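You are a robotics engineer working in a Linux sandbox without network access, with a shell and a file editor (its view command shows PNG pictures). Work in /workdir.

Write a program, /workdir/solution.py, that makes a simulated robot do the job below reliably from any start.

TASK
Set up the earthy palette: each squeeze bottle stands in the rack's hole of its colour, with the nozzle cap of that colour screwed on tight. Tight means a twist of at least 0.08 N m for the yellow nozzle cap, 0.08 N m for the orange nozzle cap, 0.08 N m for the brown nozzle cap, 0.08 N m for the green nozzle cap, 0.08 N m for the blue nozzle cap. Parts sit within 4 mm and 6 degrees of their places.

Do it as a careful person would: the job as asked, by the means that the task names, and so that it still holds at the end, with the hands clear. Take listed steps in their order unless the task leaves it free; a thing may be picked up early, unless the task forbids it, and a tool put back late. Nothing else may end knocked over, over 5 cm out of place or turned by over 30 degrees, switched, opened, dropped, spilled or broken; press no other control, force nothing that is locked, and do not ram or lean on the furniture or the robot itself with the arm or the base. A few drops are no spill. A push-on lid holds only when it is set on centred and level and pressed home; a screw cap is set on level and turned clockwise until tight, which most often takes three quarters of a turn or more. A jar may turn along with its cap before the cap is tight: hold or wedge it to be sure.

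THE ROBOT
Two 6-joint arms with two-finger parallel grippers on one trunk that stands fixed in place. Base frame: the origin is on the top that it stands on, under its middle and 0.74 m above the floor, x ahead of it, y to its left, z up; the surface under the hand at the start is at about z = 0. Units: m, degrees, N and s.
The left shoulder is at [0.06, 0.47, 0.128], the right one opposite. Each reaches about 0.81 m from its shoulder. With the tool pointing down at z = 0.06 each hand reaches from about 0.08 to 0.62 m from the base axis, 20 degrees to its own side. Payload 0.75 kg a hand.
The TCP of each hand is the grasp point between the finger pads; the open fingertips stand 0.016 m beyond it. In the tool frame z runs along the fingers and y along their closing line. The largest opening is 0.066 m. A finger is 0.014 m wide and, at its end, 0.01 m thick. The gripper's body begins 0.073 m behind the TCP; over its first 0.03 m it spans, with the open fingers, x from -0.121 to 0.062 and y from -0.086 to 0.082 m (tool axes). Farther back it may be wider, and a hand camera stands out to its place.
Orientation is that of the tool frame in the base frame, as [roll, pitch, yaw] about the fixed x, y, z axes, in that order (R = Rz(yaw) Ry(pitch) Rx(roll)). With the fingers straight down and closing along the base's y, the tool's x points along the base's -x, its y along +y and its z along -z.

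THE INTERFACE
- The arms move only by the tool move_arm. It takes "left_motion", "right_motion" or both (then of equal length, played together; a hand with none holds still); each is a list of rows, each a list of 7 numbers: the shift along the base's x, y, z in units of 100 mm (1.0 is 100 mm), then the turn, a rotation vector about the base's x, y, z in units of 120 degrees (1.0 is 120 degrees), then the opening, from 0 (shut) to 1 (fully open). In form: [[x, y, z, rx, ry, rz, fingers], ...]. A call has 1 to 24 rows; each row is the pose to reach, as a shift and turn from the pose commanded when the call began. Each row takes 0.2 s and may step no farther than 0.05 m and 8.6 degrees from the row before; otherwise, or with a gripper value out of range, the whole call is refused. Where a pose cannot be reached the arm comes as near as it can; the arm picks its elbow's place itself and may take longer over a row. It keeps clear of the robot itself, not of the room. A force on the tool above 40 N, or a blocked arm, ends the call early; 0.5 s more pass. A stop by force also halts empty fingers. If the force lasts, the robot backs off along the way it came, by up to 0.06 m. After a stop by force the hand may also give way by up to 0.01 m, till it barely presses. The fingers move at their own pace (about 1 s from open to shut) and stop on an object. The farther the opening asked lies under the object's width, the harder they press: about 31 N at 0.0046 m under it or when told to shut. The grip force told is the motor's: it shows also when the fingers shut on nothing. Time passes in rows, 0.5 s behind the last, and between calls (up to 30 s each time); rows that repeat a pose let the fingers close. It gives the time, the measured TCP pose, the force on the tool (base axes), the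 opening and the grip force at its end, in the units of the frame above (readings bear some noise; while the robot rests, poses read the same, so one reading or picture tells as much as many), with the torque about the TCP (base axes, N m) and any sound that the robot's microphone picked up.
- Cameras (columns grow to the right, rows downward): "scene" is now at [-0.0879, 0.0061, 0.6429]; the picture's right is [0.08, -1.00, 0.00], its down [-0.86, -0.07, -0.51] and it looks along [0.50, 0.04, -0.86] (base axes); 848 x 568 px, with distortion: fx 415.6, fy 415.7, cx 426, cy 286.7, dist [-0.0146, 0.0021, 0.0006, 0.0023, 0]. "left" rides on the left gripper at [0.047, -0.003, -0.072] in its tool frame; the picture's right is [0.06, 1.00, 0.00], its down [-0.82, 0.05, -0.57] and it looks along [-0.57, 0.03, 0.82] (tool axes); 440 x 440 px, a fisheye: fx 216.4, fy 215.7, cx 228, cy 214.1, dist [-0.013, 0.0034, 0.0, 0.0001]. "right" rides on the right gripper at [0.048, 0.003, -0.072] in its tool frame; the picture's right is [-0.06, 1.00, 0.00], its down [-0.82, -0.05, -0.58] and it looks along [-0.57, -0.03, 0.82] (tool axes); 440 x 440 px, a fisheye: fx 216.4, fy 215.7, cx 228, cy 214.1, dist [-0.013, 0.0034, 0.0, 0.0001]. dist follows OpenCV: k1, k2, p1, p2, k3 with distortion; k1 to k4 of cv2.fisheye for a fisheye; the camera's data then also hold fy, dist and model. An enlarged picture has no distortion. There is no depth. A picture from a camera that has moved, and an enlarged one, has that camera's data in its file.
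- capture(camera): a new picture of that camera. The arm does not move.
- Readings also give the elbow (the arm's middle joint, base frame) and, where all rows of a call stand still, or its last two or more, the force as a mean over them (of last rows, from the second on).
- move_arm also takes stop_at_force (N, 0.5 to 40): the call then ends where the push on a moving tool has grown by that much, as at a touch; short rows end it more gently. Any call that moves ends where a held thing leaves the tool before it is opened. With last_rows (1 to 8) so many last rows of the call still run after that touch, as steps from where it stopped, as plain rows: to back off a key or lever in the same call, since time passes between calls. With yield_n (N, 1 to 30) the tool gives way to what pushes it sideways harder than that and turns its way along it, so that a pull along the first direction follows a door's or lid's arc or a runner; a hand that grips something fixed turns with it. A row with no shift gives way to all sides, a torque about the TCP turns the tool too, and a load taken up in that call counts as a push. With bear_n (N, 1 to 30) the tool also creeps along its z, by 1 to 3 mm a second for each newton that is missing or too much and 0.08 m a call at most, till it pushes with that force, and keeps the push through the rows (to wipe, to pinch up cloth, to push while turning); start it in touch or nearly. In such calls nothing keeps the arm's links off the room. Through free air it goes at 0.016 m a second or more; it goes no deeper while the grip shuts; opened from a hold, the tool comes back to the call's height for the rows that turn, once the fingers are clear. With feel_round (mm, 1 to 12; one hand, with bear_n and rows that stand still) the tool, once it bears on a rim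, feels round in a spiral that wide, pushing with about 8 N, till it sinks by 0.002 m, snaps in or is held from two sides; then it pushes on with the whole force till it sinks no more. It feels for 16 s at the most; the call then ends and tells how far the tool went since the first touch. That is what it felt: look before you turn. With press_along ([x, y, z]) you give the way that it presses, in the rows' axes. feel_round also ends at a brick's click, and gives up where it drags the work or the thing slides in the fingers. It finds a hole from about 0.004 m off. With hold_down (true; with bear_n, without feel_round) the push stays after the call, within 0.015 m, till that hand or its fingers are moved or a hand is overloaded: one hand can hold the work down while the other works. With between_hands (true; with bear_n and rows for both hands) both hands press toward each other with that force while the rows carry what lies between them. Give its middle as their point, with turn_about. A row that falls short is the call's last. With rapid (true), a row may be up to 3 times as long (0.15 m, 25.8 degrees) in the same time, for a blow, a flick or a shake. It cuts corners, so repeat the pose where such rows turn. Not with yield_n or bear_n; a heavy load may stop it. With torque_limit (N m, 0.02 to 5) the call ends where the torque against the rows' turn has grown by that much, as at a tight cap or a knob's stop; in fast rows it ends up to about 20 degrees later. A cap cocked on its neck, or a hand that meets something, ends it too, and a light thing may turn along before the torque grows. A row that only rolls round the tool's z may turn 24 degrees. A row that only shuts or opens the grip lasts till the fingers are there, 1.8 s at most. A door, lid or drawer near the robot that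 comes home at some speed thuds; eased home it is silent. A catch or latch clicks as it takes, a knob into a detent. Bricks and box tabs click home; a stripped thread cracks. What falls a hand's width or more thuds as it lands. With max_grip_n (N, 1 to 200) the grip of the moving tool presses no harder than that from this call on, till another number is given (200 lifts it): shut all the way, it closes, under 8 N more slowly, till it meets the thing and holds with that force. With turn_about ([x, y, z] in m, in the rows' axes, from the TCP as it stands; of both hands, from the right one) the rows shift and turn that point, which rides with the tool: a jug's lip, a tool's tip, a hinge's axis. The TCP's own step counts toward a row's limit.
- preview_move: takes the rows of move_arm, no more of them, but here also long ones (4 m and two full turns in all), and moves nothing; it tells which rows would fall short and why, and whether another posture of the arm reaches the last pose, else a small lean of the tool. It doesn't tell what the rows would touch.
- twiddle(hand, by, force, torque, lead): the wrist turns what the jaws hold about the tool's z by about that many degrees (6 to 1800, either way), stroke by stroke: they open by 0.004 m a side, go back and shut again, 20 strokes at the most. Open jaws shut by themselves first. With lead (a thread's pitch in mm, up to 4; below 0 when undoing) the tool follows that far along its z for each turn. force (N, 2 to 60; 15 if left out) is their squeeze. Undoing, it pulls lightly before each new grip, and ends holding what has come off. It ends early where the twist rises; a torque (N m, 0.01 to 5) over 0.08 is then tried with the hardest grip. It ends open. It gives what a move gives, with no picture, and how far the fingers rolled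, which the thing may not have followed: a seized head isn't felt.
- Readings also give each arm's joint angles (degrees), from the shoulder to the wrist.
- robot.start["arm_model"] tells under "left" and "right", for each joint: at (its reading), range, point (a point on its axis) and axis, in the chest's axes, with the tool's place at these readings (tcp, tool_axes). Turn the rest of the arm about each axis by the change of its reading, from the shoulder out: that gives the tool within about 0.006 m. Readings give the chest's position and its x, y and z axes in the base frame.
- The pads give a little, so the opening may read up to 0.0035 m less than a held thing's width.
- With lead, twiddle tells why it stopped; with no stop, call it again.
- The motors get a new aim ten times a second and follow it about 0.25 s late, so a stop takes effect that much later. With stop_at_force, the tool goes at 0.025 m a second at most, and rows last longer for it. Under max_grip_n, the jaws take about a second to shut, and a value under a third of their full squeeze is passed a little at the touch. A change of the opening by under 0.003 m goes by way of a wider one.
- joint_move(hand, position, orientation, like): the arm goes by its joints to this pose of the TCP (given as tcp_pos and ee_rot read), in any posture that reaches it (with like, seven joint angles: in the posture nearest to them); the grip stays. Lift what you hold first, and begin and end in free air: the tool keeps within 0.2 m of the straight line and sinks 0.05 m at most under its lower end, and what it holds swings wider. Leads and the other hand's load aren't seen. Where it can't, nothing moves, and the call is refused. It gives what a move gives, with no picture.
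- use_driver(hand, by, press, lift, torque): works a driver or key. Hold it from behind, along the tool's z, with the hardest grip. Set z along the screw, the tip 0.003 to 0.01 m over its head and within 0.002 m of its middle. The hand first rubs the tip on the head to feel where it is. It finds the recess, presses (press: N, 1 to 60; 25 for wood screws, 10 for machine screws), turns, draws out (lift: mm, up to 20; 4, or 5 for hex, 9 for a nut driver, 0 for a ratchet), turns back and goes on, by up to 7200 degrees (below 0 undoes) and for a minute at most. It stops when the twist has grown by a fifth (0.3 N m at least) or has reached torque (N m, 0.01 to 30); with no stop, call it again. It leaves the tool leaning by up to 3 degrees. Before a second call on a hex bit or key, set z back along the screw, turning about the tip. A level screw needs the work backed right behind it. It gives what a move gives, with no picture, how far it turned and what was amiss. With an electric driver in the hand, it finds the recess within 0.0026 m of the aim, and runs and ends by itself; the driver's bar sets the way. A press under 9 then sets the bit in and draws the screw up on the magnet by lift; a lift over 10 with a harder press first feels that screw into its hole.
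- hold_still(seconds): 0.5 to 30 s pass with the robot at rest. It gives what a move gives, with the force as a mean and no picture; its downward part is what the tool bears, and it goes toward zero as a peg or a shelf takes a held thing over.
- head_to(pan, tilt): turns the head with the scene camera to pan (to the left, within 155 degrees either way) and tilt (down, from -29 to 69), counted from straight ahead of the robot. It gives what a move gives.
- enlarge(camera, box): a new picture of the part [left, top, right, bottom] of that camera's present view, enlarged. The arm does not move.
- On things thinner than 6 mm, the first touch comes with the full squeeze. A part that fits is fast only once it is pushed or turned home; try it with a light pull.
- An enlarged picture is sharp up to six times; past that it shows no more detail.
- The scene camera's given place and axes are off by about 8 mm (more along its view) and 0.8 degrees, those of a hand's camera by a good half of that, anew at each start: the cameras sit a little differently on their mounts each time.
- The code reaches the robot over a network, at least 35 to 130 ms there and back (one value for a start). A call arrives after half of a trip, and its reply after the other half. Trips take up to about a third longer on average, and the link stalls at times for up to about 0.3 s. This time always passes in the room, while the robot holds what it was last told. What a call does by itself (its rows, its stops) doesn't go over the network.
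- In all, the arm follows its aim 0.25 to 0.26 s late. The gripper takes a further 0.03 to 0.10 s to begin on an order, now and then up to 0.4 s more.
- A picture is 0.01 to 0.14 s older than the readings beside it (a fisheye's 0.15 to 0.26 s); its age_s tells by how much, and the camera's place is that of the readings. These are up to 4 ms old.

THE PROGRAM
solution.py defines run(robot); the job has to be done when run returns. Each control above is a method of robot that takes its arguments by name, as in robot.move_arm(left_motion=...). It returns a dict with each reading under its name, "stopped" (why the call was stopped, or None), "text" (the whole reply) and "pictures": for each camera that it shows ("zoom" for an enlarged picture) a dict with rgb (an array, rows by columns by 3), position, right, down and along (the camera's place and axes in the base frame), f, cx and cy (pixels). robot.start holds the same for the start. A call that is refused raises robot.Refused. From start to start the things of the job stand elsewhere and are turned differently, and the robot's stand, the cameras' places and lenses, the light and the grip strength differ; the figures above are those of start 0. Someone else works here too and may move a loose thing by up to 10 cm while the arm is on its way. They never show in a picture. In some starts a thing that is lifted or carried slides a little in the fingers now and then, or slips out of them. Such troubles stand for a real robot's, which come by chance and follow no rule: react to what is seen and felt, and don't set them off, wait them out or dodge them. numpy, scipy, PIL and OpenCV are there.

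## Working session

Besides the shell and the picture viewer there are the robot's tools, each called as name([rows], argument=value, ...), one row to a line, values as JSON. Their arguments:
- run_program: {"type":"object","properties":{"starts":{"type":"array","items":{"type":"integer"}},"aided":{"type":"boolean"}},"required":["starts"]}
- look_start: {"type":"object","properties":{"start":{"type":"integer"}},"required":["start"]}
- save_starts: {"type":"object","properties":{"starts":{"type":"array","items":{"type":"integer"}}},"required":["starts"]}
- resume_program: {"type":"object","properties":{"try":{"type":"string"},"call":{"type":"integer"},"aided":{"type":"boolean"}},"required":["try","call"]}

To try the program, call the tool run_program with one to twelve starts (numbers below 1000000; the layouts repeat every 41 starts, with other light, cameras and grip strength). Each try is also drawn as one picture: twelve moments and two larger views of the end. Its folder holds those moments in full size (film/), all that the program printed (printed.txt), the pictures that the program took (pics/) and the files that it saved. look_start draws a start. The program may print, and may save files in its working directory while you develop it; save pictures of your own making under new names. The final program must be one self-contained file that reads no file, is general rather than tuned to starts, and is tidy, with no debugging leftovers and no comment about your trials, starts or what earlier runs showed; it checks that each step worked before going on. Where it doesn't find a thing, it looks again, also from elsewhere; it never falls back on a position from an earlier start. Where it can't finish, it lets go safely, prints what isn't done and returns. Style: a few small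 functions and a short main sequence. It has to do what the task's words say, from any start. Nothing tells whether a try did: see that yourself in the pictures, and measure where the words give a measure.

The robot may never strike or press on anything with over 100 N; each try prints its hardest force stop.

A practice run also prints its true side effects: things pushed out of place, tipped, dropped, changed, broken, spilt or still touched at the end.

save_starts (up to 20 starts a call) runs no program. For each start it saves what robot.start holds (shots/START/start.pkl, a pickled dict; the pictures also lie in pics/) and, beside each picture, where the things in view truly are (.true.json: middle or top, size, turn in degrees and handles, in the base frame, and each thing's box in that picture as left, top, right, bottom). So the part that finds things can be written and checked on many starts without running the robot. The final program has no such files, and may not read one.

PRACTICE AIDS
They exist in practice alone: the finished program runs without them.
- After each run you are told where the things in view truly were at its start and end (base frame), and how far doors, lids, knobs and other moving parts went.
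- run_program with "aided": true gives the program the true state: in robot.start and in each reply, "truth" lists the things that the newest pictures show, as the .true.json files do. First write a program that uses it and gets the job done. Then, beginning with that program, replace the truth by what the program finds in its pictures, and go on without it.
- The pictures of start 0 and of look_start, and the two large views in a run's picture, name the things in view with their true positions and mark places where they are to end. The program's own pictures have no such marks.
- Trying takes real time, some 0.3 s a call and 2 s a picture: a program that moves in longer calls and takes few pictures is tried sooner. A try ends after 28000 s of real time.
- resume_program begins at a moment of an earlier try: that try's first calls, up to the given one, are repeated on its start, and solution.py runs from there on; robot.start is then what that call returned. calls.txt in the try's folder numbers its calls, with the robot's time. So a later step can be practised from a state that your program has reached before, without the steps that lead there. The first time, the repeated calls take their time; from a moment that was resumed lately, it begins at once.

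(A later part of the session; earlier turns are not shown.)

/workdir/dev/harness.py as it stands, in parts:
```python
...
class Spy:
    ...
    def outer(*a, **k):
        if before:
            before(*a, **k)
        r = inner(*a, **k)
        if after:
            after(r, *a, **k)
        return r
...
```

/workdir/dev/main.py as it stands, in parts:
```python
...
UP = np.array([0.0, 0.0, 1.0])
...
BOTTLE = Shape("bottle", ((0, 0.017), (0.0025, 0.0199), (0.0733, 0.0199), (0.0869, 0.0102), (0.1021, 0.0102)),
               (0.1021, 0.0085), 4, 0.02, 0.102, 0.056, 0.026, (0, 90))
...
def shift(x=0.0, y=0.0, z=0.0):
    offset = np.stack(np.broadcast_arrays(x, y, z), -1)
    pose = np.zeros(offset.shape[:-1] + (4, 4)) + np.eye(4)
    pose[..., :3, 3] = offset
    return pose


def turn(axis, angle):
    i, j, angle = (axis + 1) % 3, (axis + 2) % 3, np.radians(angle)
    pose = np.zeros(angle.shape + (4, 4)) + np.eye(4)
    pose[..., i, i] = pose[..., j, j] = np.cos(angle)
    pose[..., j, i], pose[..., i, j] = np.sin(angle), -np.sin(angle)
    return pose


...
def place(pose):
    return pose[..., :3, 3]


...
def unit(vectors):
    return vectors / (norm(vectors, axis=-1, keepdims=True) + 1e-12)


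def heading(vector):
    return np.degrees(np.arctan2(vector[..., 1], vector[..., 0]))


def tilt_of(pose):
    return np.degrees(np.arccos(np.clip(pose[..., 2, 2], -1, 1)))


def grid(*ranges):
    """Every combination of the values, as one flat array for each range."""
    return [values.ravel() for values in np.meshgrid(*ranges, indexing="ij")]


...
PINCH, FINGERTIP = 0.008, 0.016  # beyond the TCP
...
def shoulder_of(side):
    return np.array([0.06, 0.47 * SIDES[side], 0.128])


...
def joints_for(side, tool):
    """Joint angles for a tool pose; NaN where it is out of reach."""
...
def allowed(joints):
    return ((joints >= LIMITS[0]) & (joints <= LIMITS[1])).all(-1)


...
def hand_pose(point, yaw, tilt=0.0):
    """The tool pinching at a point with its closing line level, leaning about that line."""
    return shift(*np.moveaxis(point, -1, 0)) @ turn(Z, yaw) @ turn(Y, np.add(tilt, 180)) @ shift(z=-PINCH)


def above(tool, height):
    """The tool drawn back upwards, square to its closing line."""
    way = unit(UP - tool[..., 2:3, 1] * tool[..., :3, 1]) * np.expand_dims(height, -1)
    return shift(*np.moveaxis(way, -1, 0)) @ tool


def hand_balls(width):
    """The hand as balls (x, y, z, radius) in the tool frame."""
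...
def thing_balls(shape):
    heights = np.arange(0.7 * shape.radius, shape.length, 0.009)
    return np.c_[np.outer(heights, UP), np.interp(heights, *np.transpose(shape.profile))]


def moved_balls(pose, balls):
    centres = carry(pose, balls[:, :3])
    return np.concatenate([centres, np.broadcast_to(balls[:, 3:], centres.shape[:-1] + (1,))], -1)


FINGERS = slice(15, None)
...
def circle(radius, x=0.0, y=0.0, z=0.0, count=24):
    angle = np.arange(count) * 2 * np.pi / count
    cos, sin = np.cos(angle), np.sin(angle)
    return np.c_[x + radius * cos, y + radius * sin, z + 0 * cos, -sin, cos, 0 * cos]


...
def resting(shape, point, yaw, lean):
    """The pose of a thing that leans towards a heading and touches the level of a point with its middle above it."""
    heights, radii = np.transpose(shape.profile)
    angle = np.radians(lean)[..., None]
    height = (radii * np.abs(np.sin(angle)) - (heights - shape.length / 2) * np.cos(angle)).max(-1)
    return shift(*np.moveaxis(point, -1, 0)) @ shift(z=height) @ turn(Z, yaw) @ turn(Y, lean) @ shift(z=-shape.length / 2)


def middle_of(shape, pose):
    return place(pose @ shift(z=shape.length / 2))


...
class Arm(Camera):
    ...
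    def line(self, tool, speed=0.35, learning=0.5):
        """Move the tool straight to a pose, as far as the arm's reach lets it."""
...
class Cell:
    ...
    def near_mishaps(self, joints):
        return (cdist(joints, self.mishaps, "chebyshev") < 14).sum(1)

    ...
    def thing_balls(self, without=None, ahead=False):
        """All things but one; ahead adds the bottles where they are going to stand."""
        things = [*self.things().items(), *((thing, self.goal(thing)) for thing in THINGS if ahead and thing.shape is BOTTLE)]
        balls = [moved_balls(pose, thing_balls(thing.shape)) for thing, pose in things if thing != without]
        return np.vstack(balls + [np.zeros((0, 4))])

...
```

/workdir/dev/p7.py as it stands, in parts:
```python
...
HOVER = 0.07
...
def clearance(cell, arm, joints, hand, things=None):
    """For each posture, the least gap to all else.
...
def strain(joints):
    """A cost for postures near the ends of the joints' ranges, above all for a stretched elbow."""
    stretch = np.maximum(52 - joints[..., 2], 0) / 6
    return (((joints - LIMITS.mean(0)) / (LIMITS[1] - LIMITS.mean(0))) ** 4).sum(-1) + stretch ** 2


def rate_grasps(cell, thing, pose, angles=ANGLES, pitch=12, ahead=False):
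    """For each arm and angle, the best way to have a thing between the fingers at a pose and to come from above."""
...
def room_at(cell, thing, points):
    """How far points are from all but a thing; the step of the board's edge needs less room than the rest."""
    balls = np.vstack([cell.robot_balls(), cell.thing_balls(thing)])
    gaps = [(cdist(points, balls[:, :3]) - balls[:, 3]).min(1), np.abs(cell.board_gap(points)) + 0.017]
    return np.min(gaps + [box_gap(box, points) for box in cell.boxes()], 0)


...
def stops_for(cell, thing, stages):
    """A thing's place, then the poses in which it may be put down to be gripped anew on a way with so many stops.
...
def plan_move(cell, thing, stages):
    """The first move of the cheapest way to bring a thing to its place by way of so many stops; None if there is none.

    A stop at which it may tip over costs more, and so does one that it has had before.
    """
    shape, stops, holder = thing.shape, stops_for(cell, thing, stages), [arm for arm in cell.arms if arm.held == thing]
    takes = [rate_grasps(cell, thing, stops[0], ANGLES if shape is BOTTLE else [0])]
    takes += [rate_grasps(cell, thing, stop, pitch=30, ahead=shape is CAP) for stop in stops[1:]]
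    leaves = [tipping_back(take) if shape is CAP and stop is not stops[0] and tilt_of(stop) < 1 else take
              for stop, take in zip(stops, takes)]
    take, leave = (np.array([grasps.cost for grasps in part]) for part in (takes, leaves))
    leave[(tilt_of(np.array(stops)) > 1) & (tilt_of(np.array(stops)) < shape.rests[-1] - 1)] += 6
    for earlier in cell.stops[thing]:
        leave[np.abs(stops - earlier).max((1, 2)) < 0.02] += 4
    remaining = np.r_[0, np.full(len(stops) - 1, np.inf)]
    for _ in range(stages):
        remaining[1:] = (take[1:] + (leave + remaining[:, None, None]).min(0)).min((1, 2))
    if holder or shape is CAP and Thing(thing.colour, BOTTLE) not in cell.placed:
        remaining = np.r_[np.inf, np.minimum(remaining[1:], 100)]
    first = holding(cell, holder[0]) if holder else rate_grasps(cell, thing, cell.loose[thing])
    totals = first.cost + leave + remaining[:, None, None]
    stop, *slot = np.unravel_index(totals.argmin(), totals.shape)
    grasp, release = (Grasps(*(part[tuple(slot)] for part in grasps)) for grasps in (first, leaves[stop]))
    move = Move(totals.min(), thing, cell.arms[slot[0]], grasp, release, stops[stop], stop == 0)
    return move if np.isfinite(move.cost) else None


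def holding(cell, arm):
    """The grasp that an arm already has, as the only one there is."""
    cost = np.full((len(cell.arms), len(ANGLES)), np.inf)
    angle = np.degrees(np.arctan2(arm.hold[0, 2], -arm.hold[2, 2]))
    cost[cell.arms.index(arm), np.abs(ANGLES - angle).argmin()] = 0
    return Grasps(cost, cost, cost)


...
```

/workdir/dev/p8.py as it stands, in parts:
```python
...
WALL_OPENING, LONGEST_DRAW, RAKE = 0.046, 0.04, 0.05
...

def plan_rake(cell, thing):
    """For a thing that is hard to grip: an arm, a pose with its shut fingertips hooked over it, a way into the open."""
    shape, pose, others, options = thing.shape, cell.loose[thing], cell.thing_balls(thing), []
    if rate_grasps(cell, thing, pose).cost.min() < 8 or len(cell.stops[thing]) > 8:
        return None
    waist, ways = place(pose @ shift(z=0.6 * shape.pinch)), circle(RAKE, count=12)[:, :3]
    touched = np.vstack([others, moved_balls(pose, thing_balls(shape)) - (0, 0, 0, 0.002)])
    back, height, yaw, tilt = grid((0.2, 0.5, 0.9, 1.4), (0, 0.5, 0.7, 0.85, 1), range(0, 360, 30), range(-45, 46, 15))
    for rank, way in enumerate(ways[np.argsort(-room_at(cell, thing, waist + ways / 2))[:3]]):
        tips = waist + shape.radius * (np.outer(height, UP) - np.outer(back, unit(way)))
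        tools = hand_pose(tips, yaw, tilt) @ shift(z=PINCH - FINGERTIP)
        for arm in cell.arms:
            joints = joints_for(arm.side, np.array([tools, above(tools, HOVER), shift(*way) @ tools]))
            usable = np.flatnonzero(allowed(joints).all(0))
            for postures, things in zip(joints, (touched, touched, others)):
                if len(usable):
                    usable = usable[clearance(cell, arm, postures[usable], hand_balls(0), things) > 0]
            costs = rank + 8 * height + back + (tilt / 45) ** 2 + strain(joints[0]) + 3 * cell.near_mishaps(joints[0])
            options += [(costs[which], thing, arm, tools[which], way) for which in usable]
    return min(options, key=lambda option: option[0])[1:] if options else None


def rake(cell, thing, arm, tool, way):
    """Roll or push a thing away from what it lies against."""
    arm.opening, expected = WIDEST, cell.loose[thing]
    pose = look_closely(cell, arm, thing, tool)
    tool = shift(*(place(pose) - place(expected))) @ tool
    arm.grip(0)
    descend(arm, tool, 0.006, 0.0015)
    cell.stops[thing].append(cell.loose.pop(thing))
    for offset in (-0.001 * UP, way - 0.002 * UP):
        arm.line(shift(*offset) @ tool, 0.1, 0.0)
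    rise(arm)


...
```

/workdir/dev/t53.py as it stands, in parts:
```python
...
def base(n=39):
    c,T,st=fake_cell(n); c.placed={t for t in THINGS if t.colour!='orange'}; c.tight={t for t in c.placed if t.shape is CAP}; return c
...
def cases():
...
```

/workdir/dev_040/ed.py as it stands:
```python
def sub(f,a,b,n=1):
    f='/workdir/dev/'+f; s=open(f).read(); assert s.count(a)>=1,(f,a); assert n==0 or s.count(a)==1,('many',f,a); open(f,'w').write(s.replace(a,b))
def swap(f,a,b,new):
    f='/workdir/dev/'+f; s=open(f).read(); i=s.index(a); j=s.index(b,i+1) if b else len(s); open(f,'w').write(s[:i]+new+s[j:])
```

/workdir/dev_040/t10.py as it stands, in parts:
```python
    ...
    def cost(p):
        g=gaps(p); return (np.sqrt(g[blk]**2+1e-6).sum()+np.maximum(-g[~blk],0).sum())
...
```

```bash
cd /workdir; awk '$2>=905 && $2<920' runs/053_start547/trace.txt | cut -c1-200;  awk '$2>=1645 && $2<1668' runs/053_start547/trace.txt | cut -c1-200; cd dev; cat > e21.py <<'E'
from ed import *
swap('p8.py','def plan_rake(','def rake(','''def plan_rake(cell, thing):
    """For a thing that is hard to grip: an arm, a pose with its shut fingertips hooked over it, a way into the open."""
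    pose, others, options = cell.loose[thing], cell.thing_balls(thing), []
    if rate_grasps(cell, thing, pose).cost.min() < 8 or len(cell.stops[thing]) > 8:
        return None
    own, ways = moved_balls(pose, thing_balls(thing.shape)), circle(RAKE, count=12)[:, :3]
    touched = np.vstack([others, own - (0, 0, 0, 0.004)])
    part, back, height, yaw, tilt = grid((0, len(own) // 3, -1), (0, 0.4, 0.8, 1.4), (0, 0.5, 0.85),
                                         range(0, 360, 30), range(-45, 46, 15))
    for rank, way in enumerate(ways[np.argsort(-room_at(cell, thing, middle_of(thing.shape, pose) + ways / 2))[:3]]):
        tips = own[part, :3] + np.outer(height * own[part, 3], UP) - np.outer(back * own[part, 3] + 0.003, unit(way))
        tools = hand_pose(tips, yaw, tilt) @ shift(z=PINCH - FINGERTIP)
        for arm in cell.arms:
            joints = joints_for(arm.side, np.array([tools, above(tools, HOVER), shift(*way) @ tools]))
            usable = np.flatnonzero(allowed(joints).all(0))
            for postures, things in zip(joints, (touched, touched, others)):
                if len(usable):
                    usable = usable[clearance(cell, arm, postures[usable], hand_balls(0), things) > 0.002]
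            costs = rank + 8 * height - back + (tilt / 45) ** 2 + strain(joints[0]) + 3 * cell.near_mishaps(joints[0])
            options += [(costs[which], thing, arm, tools[which], way) for which in usable]
    return min(options, key=lambda option: option[0])[1:] if options else None


''')
sub('p8.py','''    for offset in (-0.001 * UP, way - 0.002 * UP):
        arm.line(shift(*offset) @ tool, 0.1, 0.0)
''','''    for offset in (0 * way, way - 0.001 * UP):
        arm.line(shift(*offset) @ tool, 0.1, 0.0)
''')
sub('p7.py','''    shape, stops, holder = thing.shape, stops_for(cell, thing, stages), [arm for arm in cell.arms if arm.held == thing]
''','''    shape, stops, holder = thing.shape, stops_for(cell, thing, stages), [arm for arm in cell.arms if arm.held == thing]
    first = holding(cell, holder[0]) if holder else rate_grasps(cell, thing, cell.loose[thing])
    if np.isinf(first.cost).all():
        return None
''')
sub('p7.py','''    first = holding(cell, holder[0]) if holder else rate_grasps(cell, thing, cell.loose[thing])
    totals''','''    totals''')
E
python e21.py; python build.py; cat > t55.py <<'E'
from t53 import *
def show(name,c,th,pose):
    t0=time.time(); r=plan_rake(c,th)
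    if r is None: print(name,'NONE'); return
    _,arm,tool,way=r; tip=place(inv(pose)@tool@shift(z=.016)); d=place(tool@shift(z=.016))-place(pose@shift(z=tip[2]))
    print(name,arm.side,'way %.0f along %.0f back %.0f up %.0f tilt %.0f %.1fs'%(heading(way),tip[2]*1e3,norm(d[:2])*1e3,d[2]*1e3,180-tilt_of(tool),time.time()-t0),'ring %.0f'%(1e3*(np.hypot(norm((b:=moved_balls(tool,hand_balls(0)[FINGERS]))[:,:2]-shoulder_of('left')[:2],axis=1)-.07,b[:,2]-.058)-.042-b[:,3]).min()),flush=True)
for a in (-104,-80):
 for R in (.117,.122,.127,.133):
  for s in (1,-1):
    c=base(); p=shoulder_of('left')*[1,1,0]+turn(Z,a)[:3,0]*R; pose=resting(BOTTLE,p,a+90*s,90); c.loose[B]=pose
    show(f'{a} {R} {s}',c,B,pose)
for name,th,pose in cases():
    if "-45" in name or "104-" in name or name.endswith("0.02") or name.startswith(('b90 base','c90','b0','c0')): continue
    c=base(); c.loose[th]=pose
    if th is C: c.placed.add(B)
    if not np.isfinite(rate_grasps(c,th,pose).cost.min()): show(name,c,th,pose)
E
OMP_NUM_THREADS=1 python t55.py
```

```text
412 905.7 l 15 [ 74.1 345.3 126. ] q [ 90.5 -32.7 140.9  -4.4  86.   -0.5] F [1.4, -9.8, 3.2] T [0.35, 0.04, 0.01] w 66.0 
414 908.5 l 1 [ 74.1 345.6 125.5] q [ 90.6 -32.9 141.1  -4.4  85.8  -0.5] F [-0.4, -6.5, 3.5] T [0.41, 0.0, 0.01] w 0.1 
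415 909.5 l 2 [ 71.2 345.8 111.9] q [ 90.6 -31.6 143.1  -3.6  82.7   0. ] F [-2.0, 2.1, 7.0] T [0.42, -0.1, 0.03] w 0.1 
416 910.6 l 3 [ 71.4 343.   75.3] q [ 90.6 -26.9 147.7  -3.8  73.2   0. ] F [-1.9, -0.7, 7.3] T [0.41, 0.08, 0.09] w 0.1 
417 911.7 l 2 [ 71.9 343.7  57.1] q [ 90.3 -23.9 149.9  -3.9  68.4  -0.1] F [-1.8, -1.5, 7.3] T [0.39, 0.02, 0.03] w 0.1 
418 913.1 l 3 [ 72.9 340.7  55.9] q [ 90.3 -23.9 150.   -4.2  67.4   0. ] F [1.3, -4.9, 6.0] T [-0.37, 0.17, 0.13] w 0.1 stopped in row 3 (left hand): the force on the tool passed its limit at 49 N (t
419 914.1 l 1 [ 72.8 340.8  56. ] q [ 90.4 -23.9 150.   -4.3  67.4   0.1] F [3.1, -1.3, 1.3] T [-0.32, 0.08, 0.01] w 14.8 
420 915.6 l 5 [ 72.5 343.2 125.4] q [ 90.6 -32.2 140.6  -4.   85.7  -0.2] F [-0.4, -3.0, -8.8] T [-0.45, -0.04, -0.01] w 14.9 
421 919.3 l 15 [385.3 424.3 264.3] q [10.  -5.2 89.2 -3.4 96.6  0.1] F [-12.3, 1.7, -9.7] T [0.03, -0.45, -0.07] w 14.9 
695 1646.9 l 1 [ 53.  343.7 122.1] q [108.8 -21.8 138.   -9.9  91.5 -10.6] F [-4.1, -6.0, -0.6] T [0.24, -0.13, 0.06] w 0.0 
696 1647.9 l 2 [ 52.4 341.4 112.1] q [108.8 -19.5 138.6  -9.9  89.5 -10.3] F [-0.4, -0.6, 7.6] T [0.39, -0.07, 0.03] w 0.0 
697 1649.1 l 3 [ 56.2 336.9  77.7] q [108.6 -14.5 142.1 -11.3  80.8  -9.6] F [2.8, -6.8, 12.0] T [0.36, -0.27, -0.02] w 0.0 
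698 1650.1 l 2 [ 55.5 337.7  76.7] q [108.6 -14.4 142.3 -11.1  80.6  -9.4] F [4.5, -16.7, 10.1] T [0.36, -0.26, -0.08] w 0.0 
699 1651.1 l 2 [ 55.3 337.9  76.4] q [108.7 -14.5 142.4 -11.1  80.6  -9.5] F [1.5, -16.8, 6.8] T [0.28, -0.25, -0.06] w 0.0 
700 1652.1 l 2 [ 55.1 338.1  76.3] q [108.7 -14.5 142.4 -11.   80.6  -9.5] F [2.9, -17.2, 6.6] T [0.32, -0.26, -0.05] w 0.0 
701 1653.1 l 2 [ 55.1 338.1  76.3] q [108.6 -14.5 142.4 -11.   80.5  -9.5] F [3.1, -15.2, 5.5] T [0.36, -0.11, 0.11] w 0.0 
702 1653.9 l 3 [ 55.2 338.2  76.3] q [108.6 -14.5 142.4 -11.   80.5  -9.5] F [4.2, -16.5, 6.3] T [0.21, -0.12, -0.01] w 0.0 
703 1659.5 l 1 [ 58.8 335.8  76.5] q [108.6 -14.6 142.5 -12.2  80.2  -9.5] F [8.9, -16.9, 7.2] T [0.3, -0.11, 0.04] w 10.8 
704 1660.7 l 6 [ 63.5 332.9  90.2] q [108.4 -17.3 141.4 -13.6  82.7  -9.7] F [0.7, -1.8, 7.4] T [0.29, -0.24, 0.0] w 12.5 stopped in row 4 (left hand): the force on the tool passed its limit at 40 N (
705 1662.3 l 5 [ 59.5 335.6 155.5] q [109.1 -23.6 132.8 -12.8  98.3 -12.5] F [1.4, -2.4, -8.6] T [-0.43, 0.12, -0.11] w 14.8 
706 1667.2 l 21 [387.8 403.9 261.4] q [13.1 -3.5 87.8 -3.  97.2  2.8] F [-7.8, 1.4, -4.3] T [0.14, 0.32, 0.0] w 14.8 
-104 0.117 1 left way -120 along 100 back 17 up 0 tilt 30 1.1s ring -3
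-104 0.117 -1 left way -150 along -8 back 21 up 0 tilt 30 1.3s ring -1
-104 0.122 1 left way -120 along 100 back 17 up 0 tilt 30 1.3s ring 1
-104 0.122 -1 left way -150 along -8 back 21 up 0 tilt 30 1.4s ring 3
-104 0.127 1 left way -120 along 100 back 17 up 0 tilt 15 1.4s ring -4
-104 0.127 -1 left way -60 along 107 back 12 up 0 tilt 15 1.3s ring 4
-104 0.133 1 left way -120 along 100 back 17 up 0 tilt 15 1.2s ring 1
-104 0.133 -1 left way -120 along 5 back 30 up 0 tilt 30 1.4s ring -2
-80 0.117 1 left way -30 along -10 back 20 up 0 tilt 30 1.5s ring -1
-80 0.117 -1 left way -60 along 101 back 16 up 0 tilt 30 1.4s ring -1
-80 0.122 1 left way -90 along 98 back 17 up 0 tilt 30 1.4s ring -1
-80 0.122 -1 left way -60 along 101 back 16 up 0 tilt 30 1.6s ring 3
-80 0.127 1 left way -90 along 98 back 17 up 0 tilt 30 1.7s ring 3
-80 0.127 -1 left way -60 along 101 back 16 up 0 tilt 15 1.7s ring -3
-80 0.133 1 left way -60 along 3 back 29 up 0 tilt 30 1.5s ring 0
-80 0.133 -1 left way -60 along 101 back 16 up 0 tilt 15 1.2s ring -1
b90 rack 0 left way 180 along 14 back 19 up 17 tilt 15 1.8s ring 323
b90 rackback 0 left way -30 along 101 back 10 up 5 tilt 45 1.1s ring 321
b90 leaflet 0 left way 150 along 26 back 27 up 10 tilt 30 0.5s ring 447
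b90 rack 0.005 left way -150 along 104 back 15 up 0 tilt 30 1.5s ring 224
b90 rackback 0.005 left way -30 along 104 back 15 up 0 tilt 30 1.0s ring 338
c113 base-104+ 0 left way -150 along 26 back 9 up 6 tilt 30 1.2s ring -2
c113 rack 0 NONE
c113 rackback 0 NONE
c113 edge 0 left way 180 along 10 back 23 up 0 tilt 0 1.7s ring 224
c113 mast 0 left way -30 along 24 back 11 up 2 tilt 45 3.6s ring 270
c113 leaflet 0 left way 150 along -5 back 20 up 6 tilt 30 0.7s ring 445
c113 base-104+ 0.005 left way -150 along 26 back 9 up 6 tilt 30 1.0s ring 2
c113 rack 0.005 left way -150 along 24 back 11 up 2 tilt 30 1.7s ring 266
c113 rackback 0.005 NONE
c113 edge 0.005 left way 180 along 10 back 23 up 0 tilt 0 2.6s ring 222
c113 mast 0.005 left way -30 along 24 back 11 up 2 tilt 30 3.5s ring 296
c113 leaflet 0.005 left way 150 along -5 back 20 up 6 tilt 30 0.9s ring 441
c113 base-104+ 0.01 left way -150 along 27 back 9 up 3 tilt 30 1.3s ring 1
c113 rack 0.01 left way -150 along 24 back 11 up 2 tilt 30 2.4s ring 263
c113 rackback 0.01 left way 30 along -2 back 13 up 8 tilt 30 1.7s ring 389
```

```bash
cd /workdir; ls dev; wc -l dev/p*.py
```

```text
__pycache__
an1.py
an2.py
an3.py
an4.py
an5.py
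an6.py
bench.py
build.py
c131.pkl
cal13.pkl
cal15.pkl
cols.pkl
dbg.py
e1.py
e10.py
e11.py
e12.py
e13.py
e14.py
e15.py
e16.py
e17.py
e18.py
e19.py
e2.py
e20.py
e21.py
e3.py
e4.py
e5.py
e6.py
e7.py
e8.py
e9.py
ed.py
exp1.py
fake.py
fitdims.py
furn.pkl
h42.pkl
h44.pkl
h45.pkl
harness.py
kin.py
lying.txt
main.py
main_old.py
mo.py
mo2.py
mo3.py
mont.py
moves_all.pkl
p1.py
p2.py
p3.py
p4.py
p5.py
p6.py
p7.py
p8.py
p9.py
prof.py
reach.py
s1.out
s2.out
scen.py
selfc.pkl
sn.py
sv.py
sv2.py
sv3.py
sv4.py
sv5.py
t1.py
t10.py
t11.py
t12.py
t13.py
t14.py
t15.py
t16.py
t17.py
t18.py
t19.py
t2.py
t20.py
t21.py
t22.py
t23.py
t24.py
t25.py
t26.py
t27.py
t28.py
t29.py
t3.py
t30.py
t31.py
t32.py
t33.py
t34.py
t35.py
t36.py
t37.py
t38.py
t39.py
t4.py
t40.py
t41.py
t42.py
t43.py
t44.py
t45.py
t46.py
t47.py
t48.py
t49.py
t5.py
t50.py
t51.py
t52.py
t53.py
t54.py
t55.py
t6.out
t6.py
t6_new_a.out
t6_new_b.out
t6_old_a.out
t6_old_b.out
t7.py
t8.py
t9.py
util.py
vis.py
x13.pkl
x15.pkl
yaws.pkl
  203 dev/p1.py
  182 dev/p2.py
   91 dev/p3.py
  189 dev/p4.py
  215 dev/p5.py
  134 dev/p6.py
  209 dev/p7.py
  310 dev/p8.py
   94 dev/p9.py
   22 dev/prof.py
 1649 total
```

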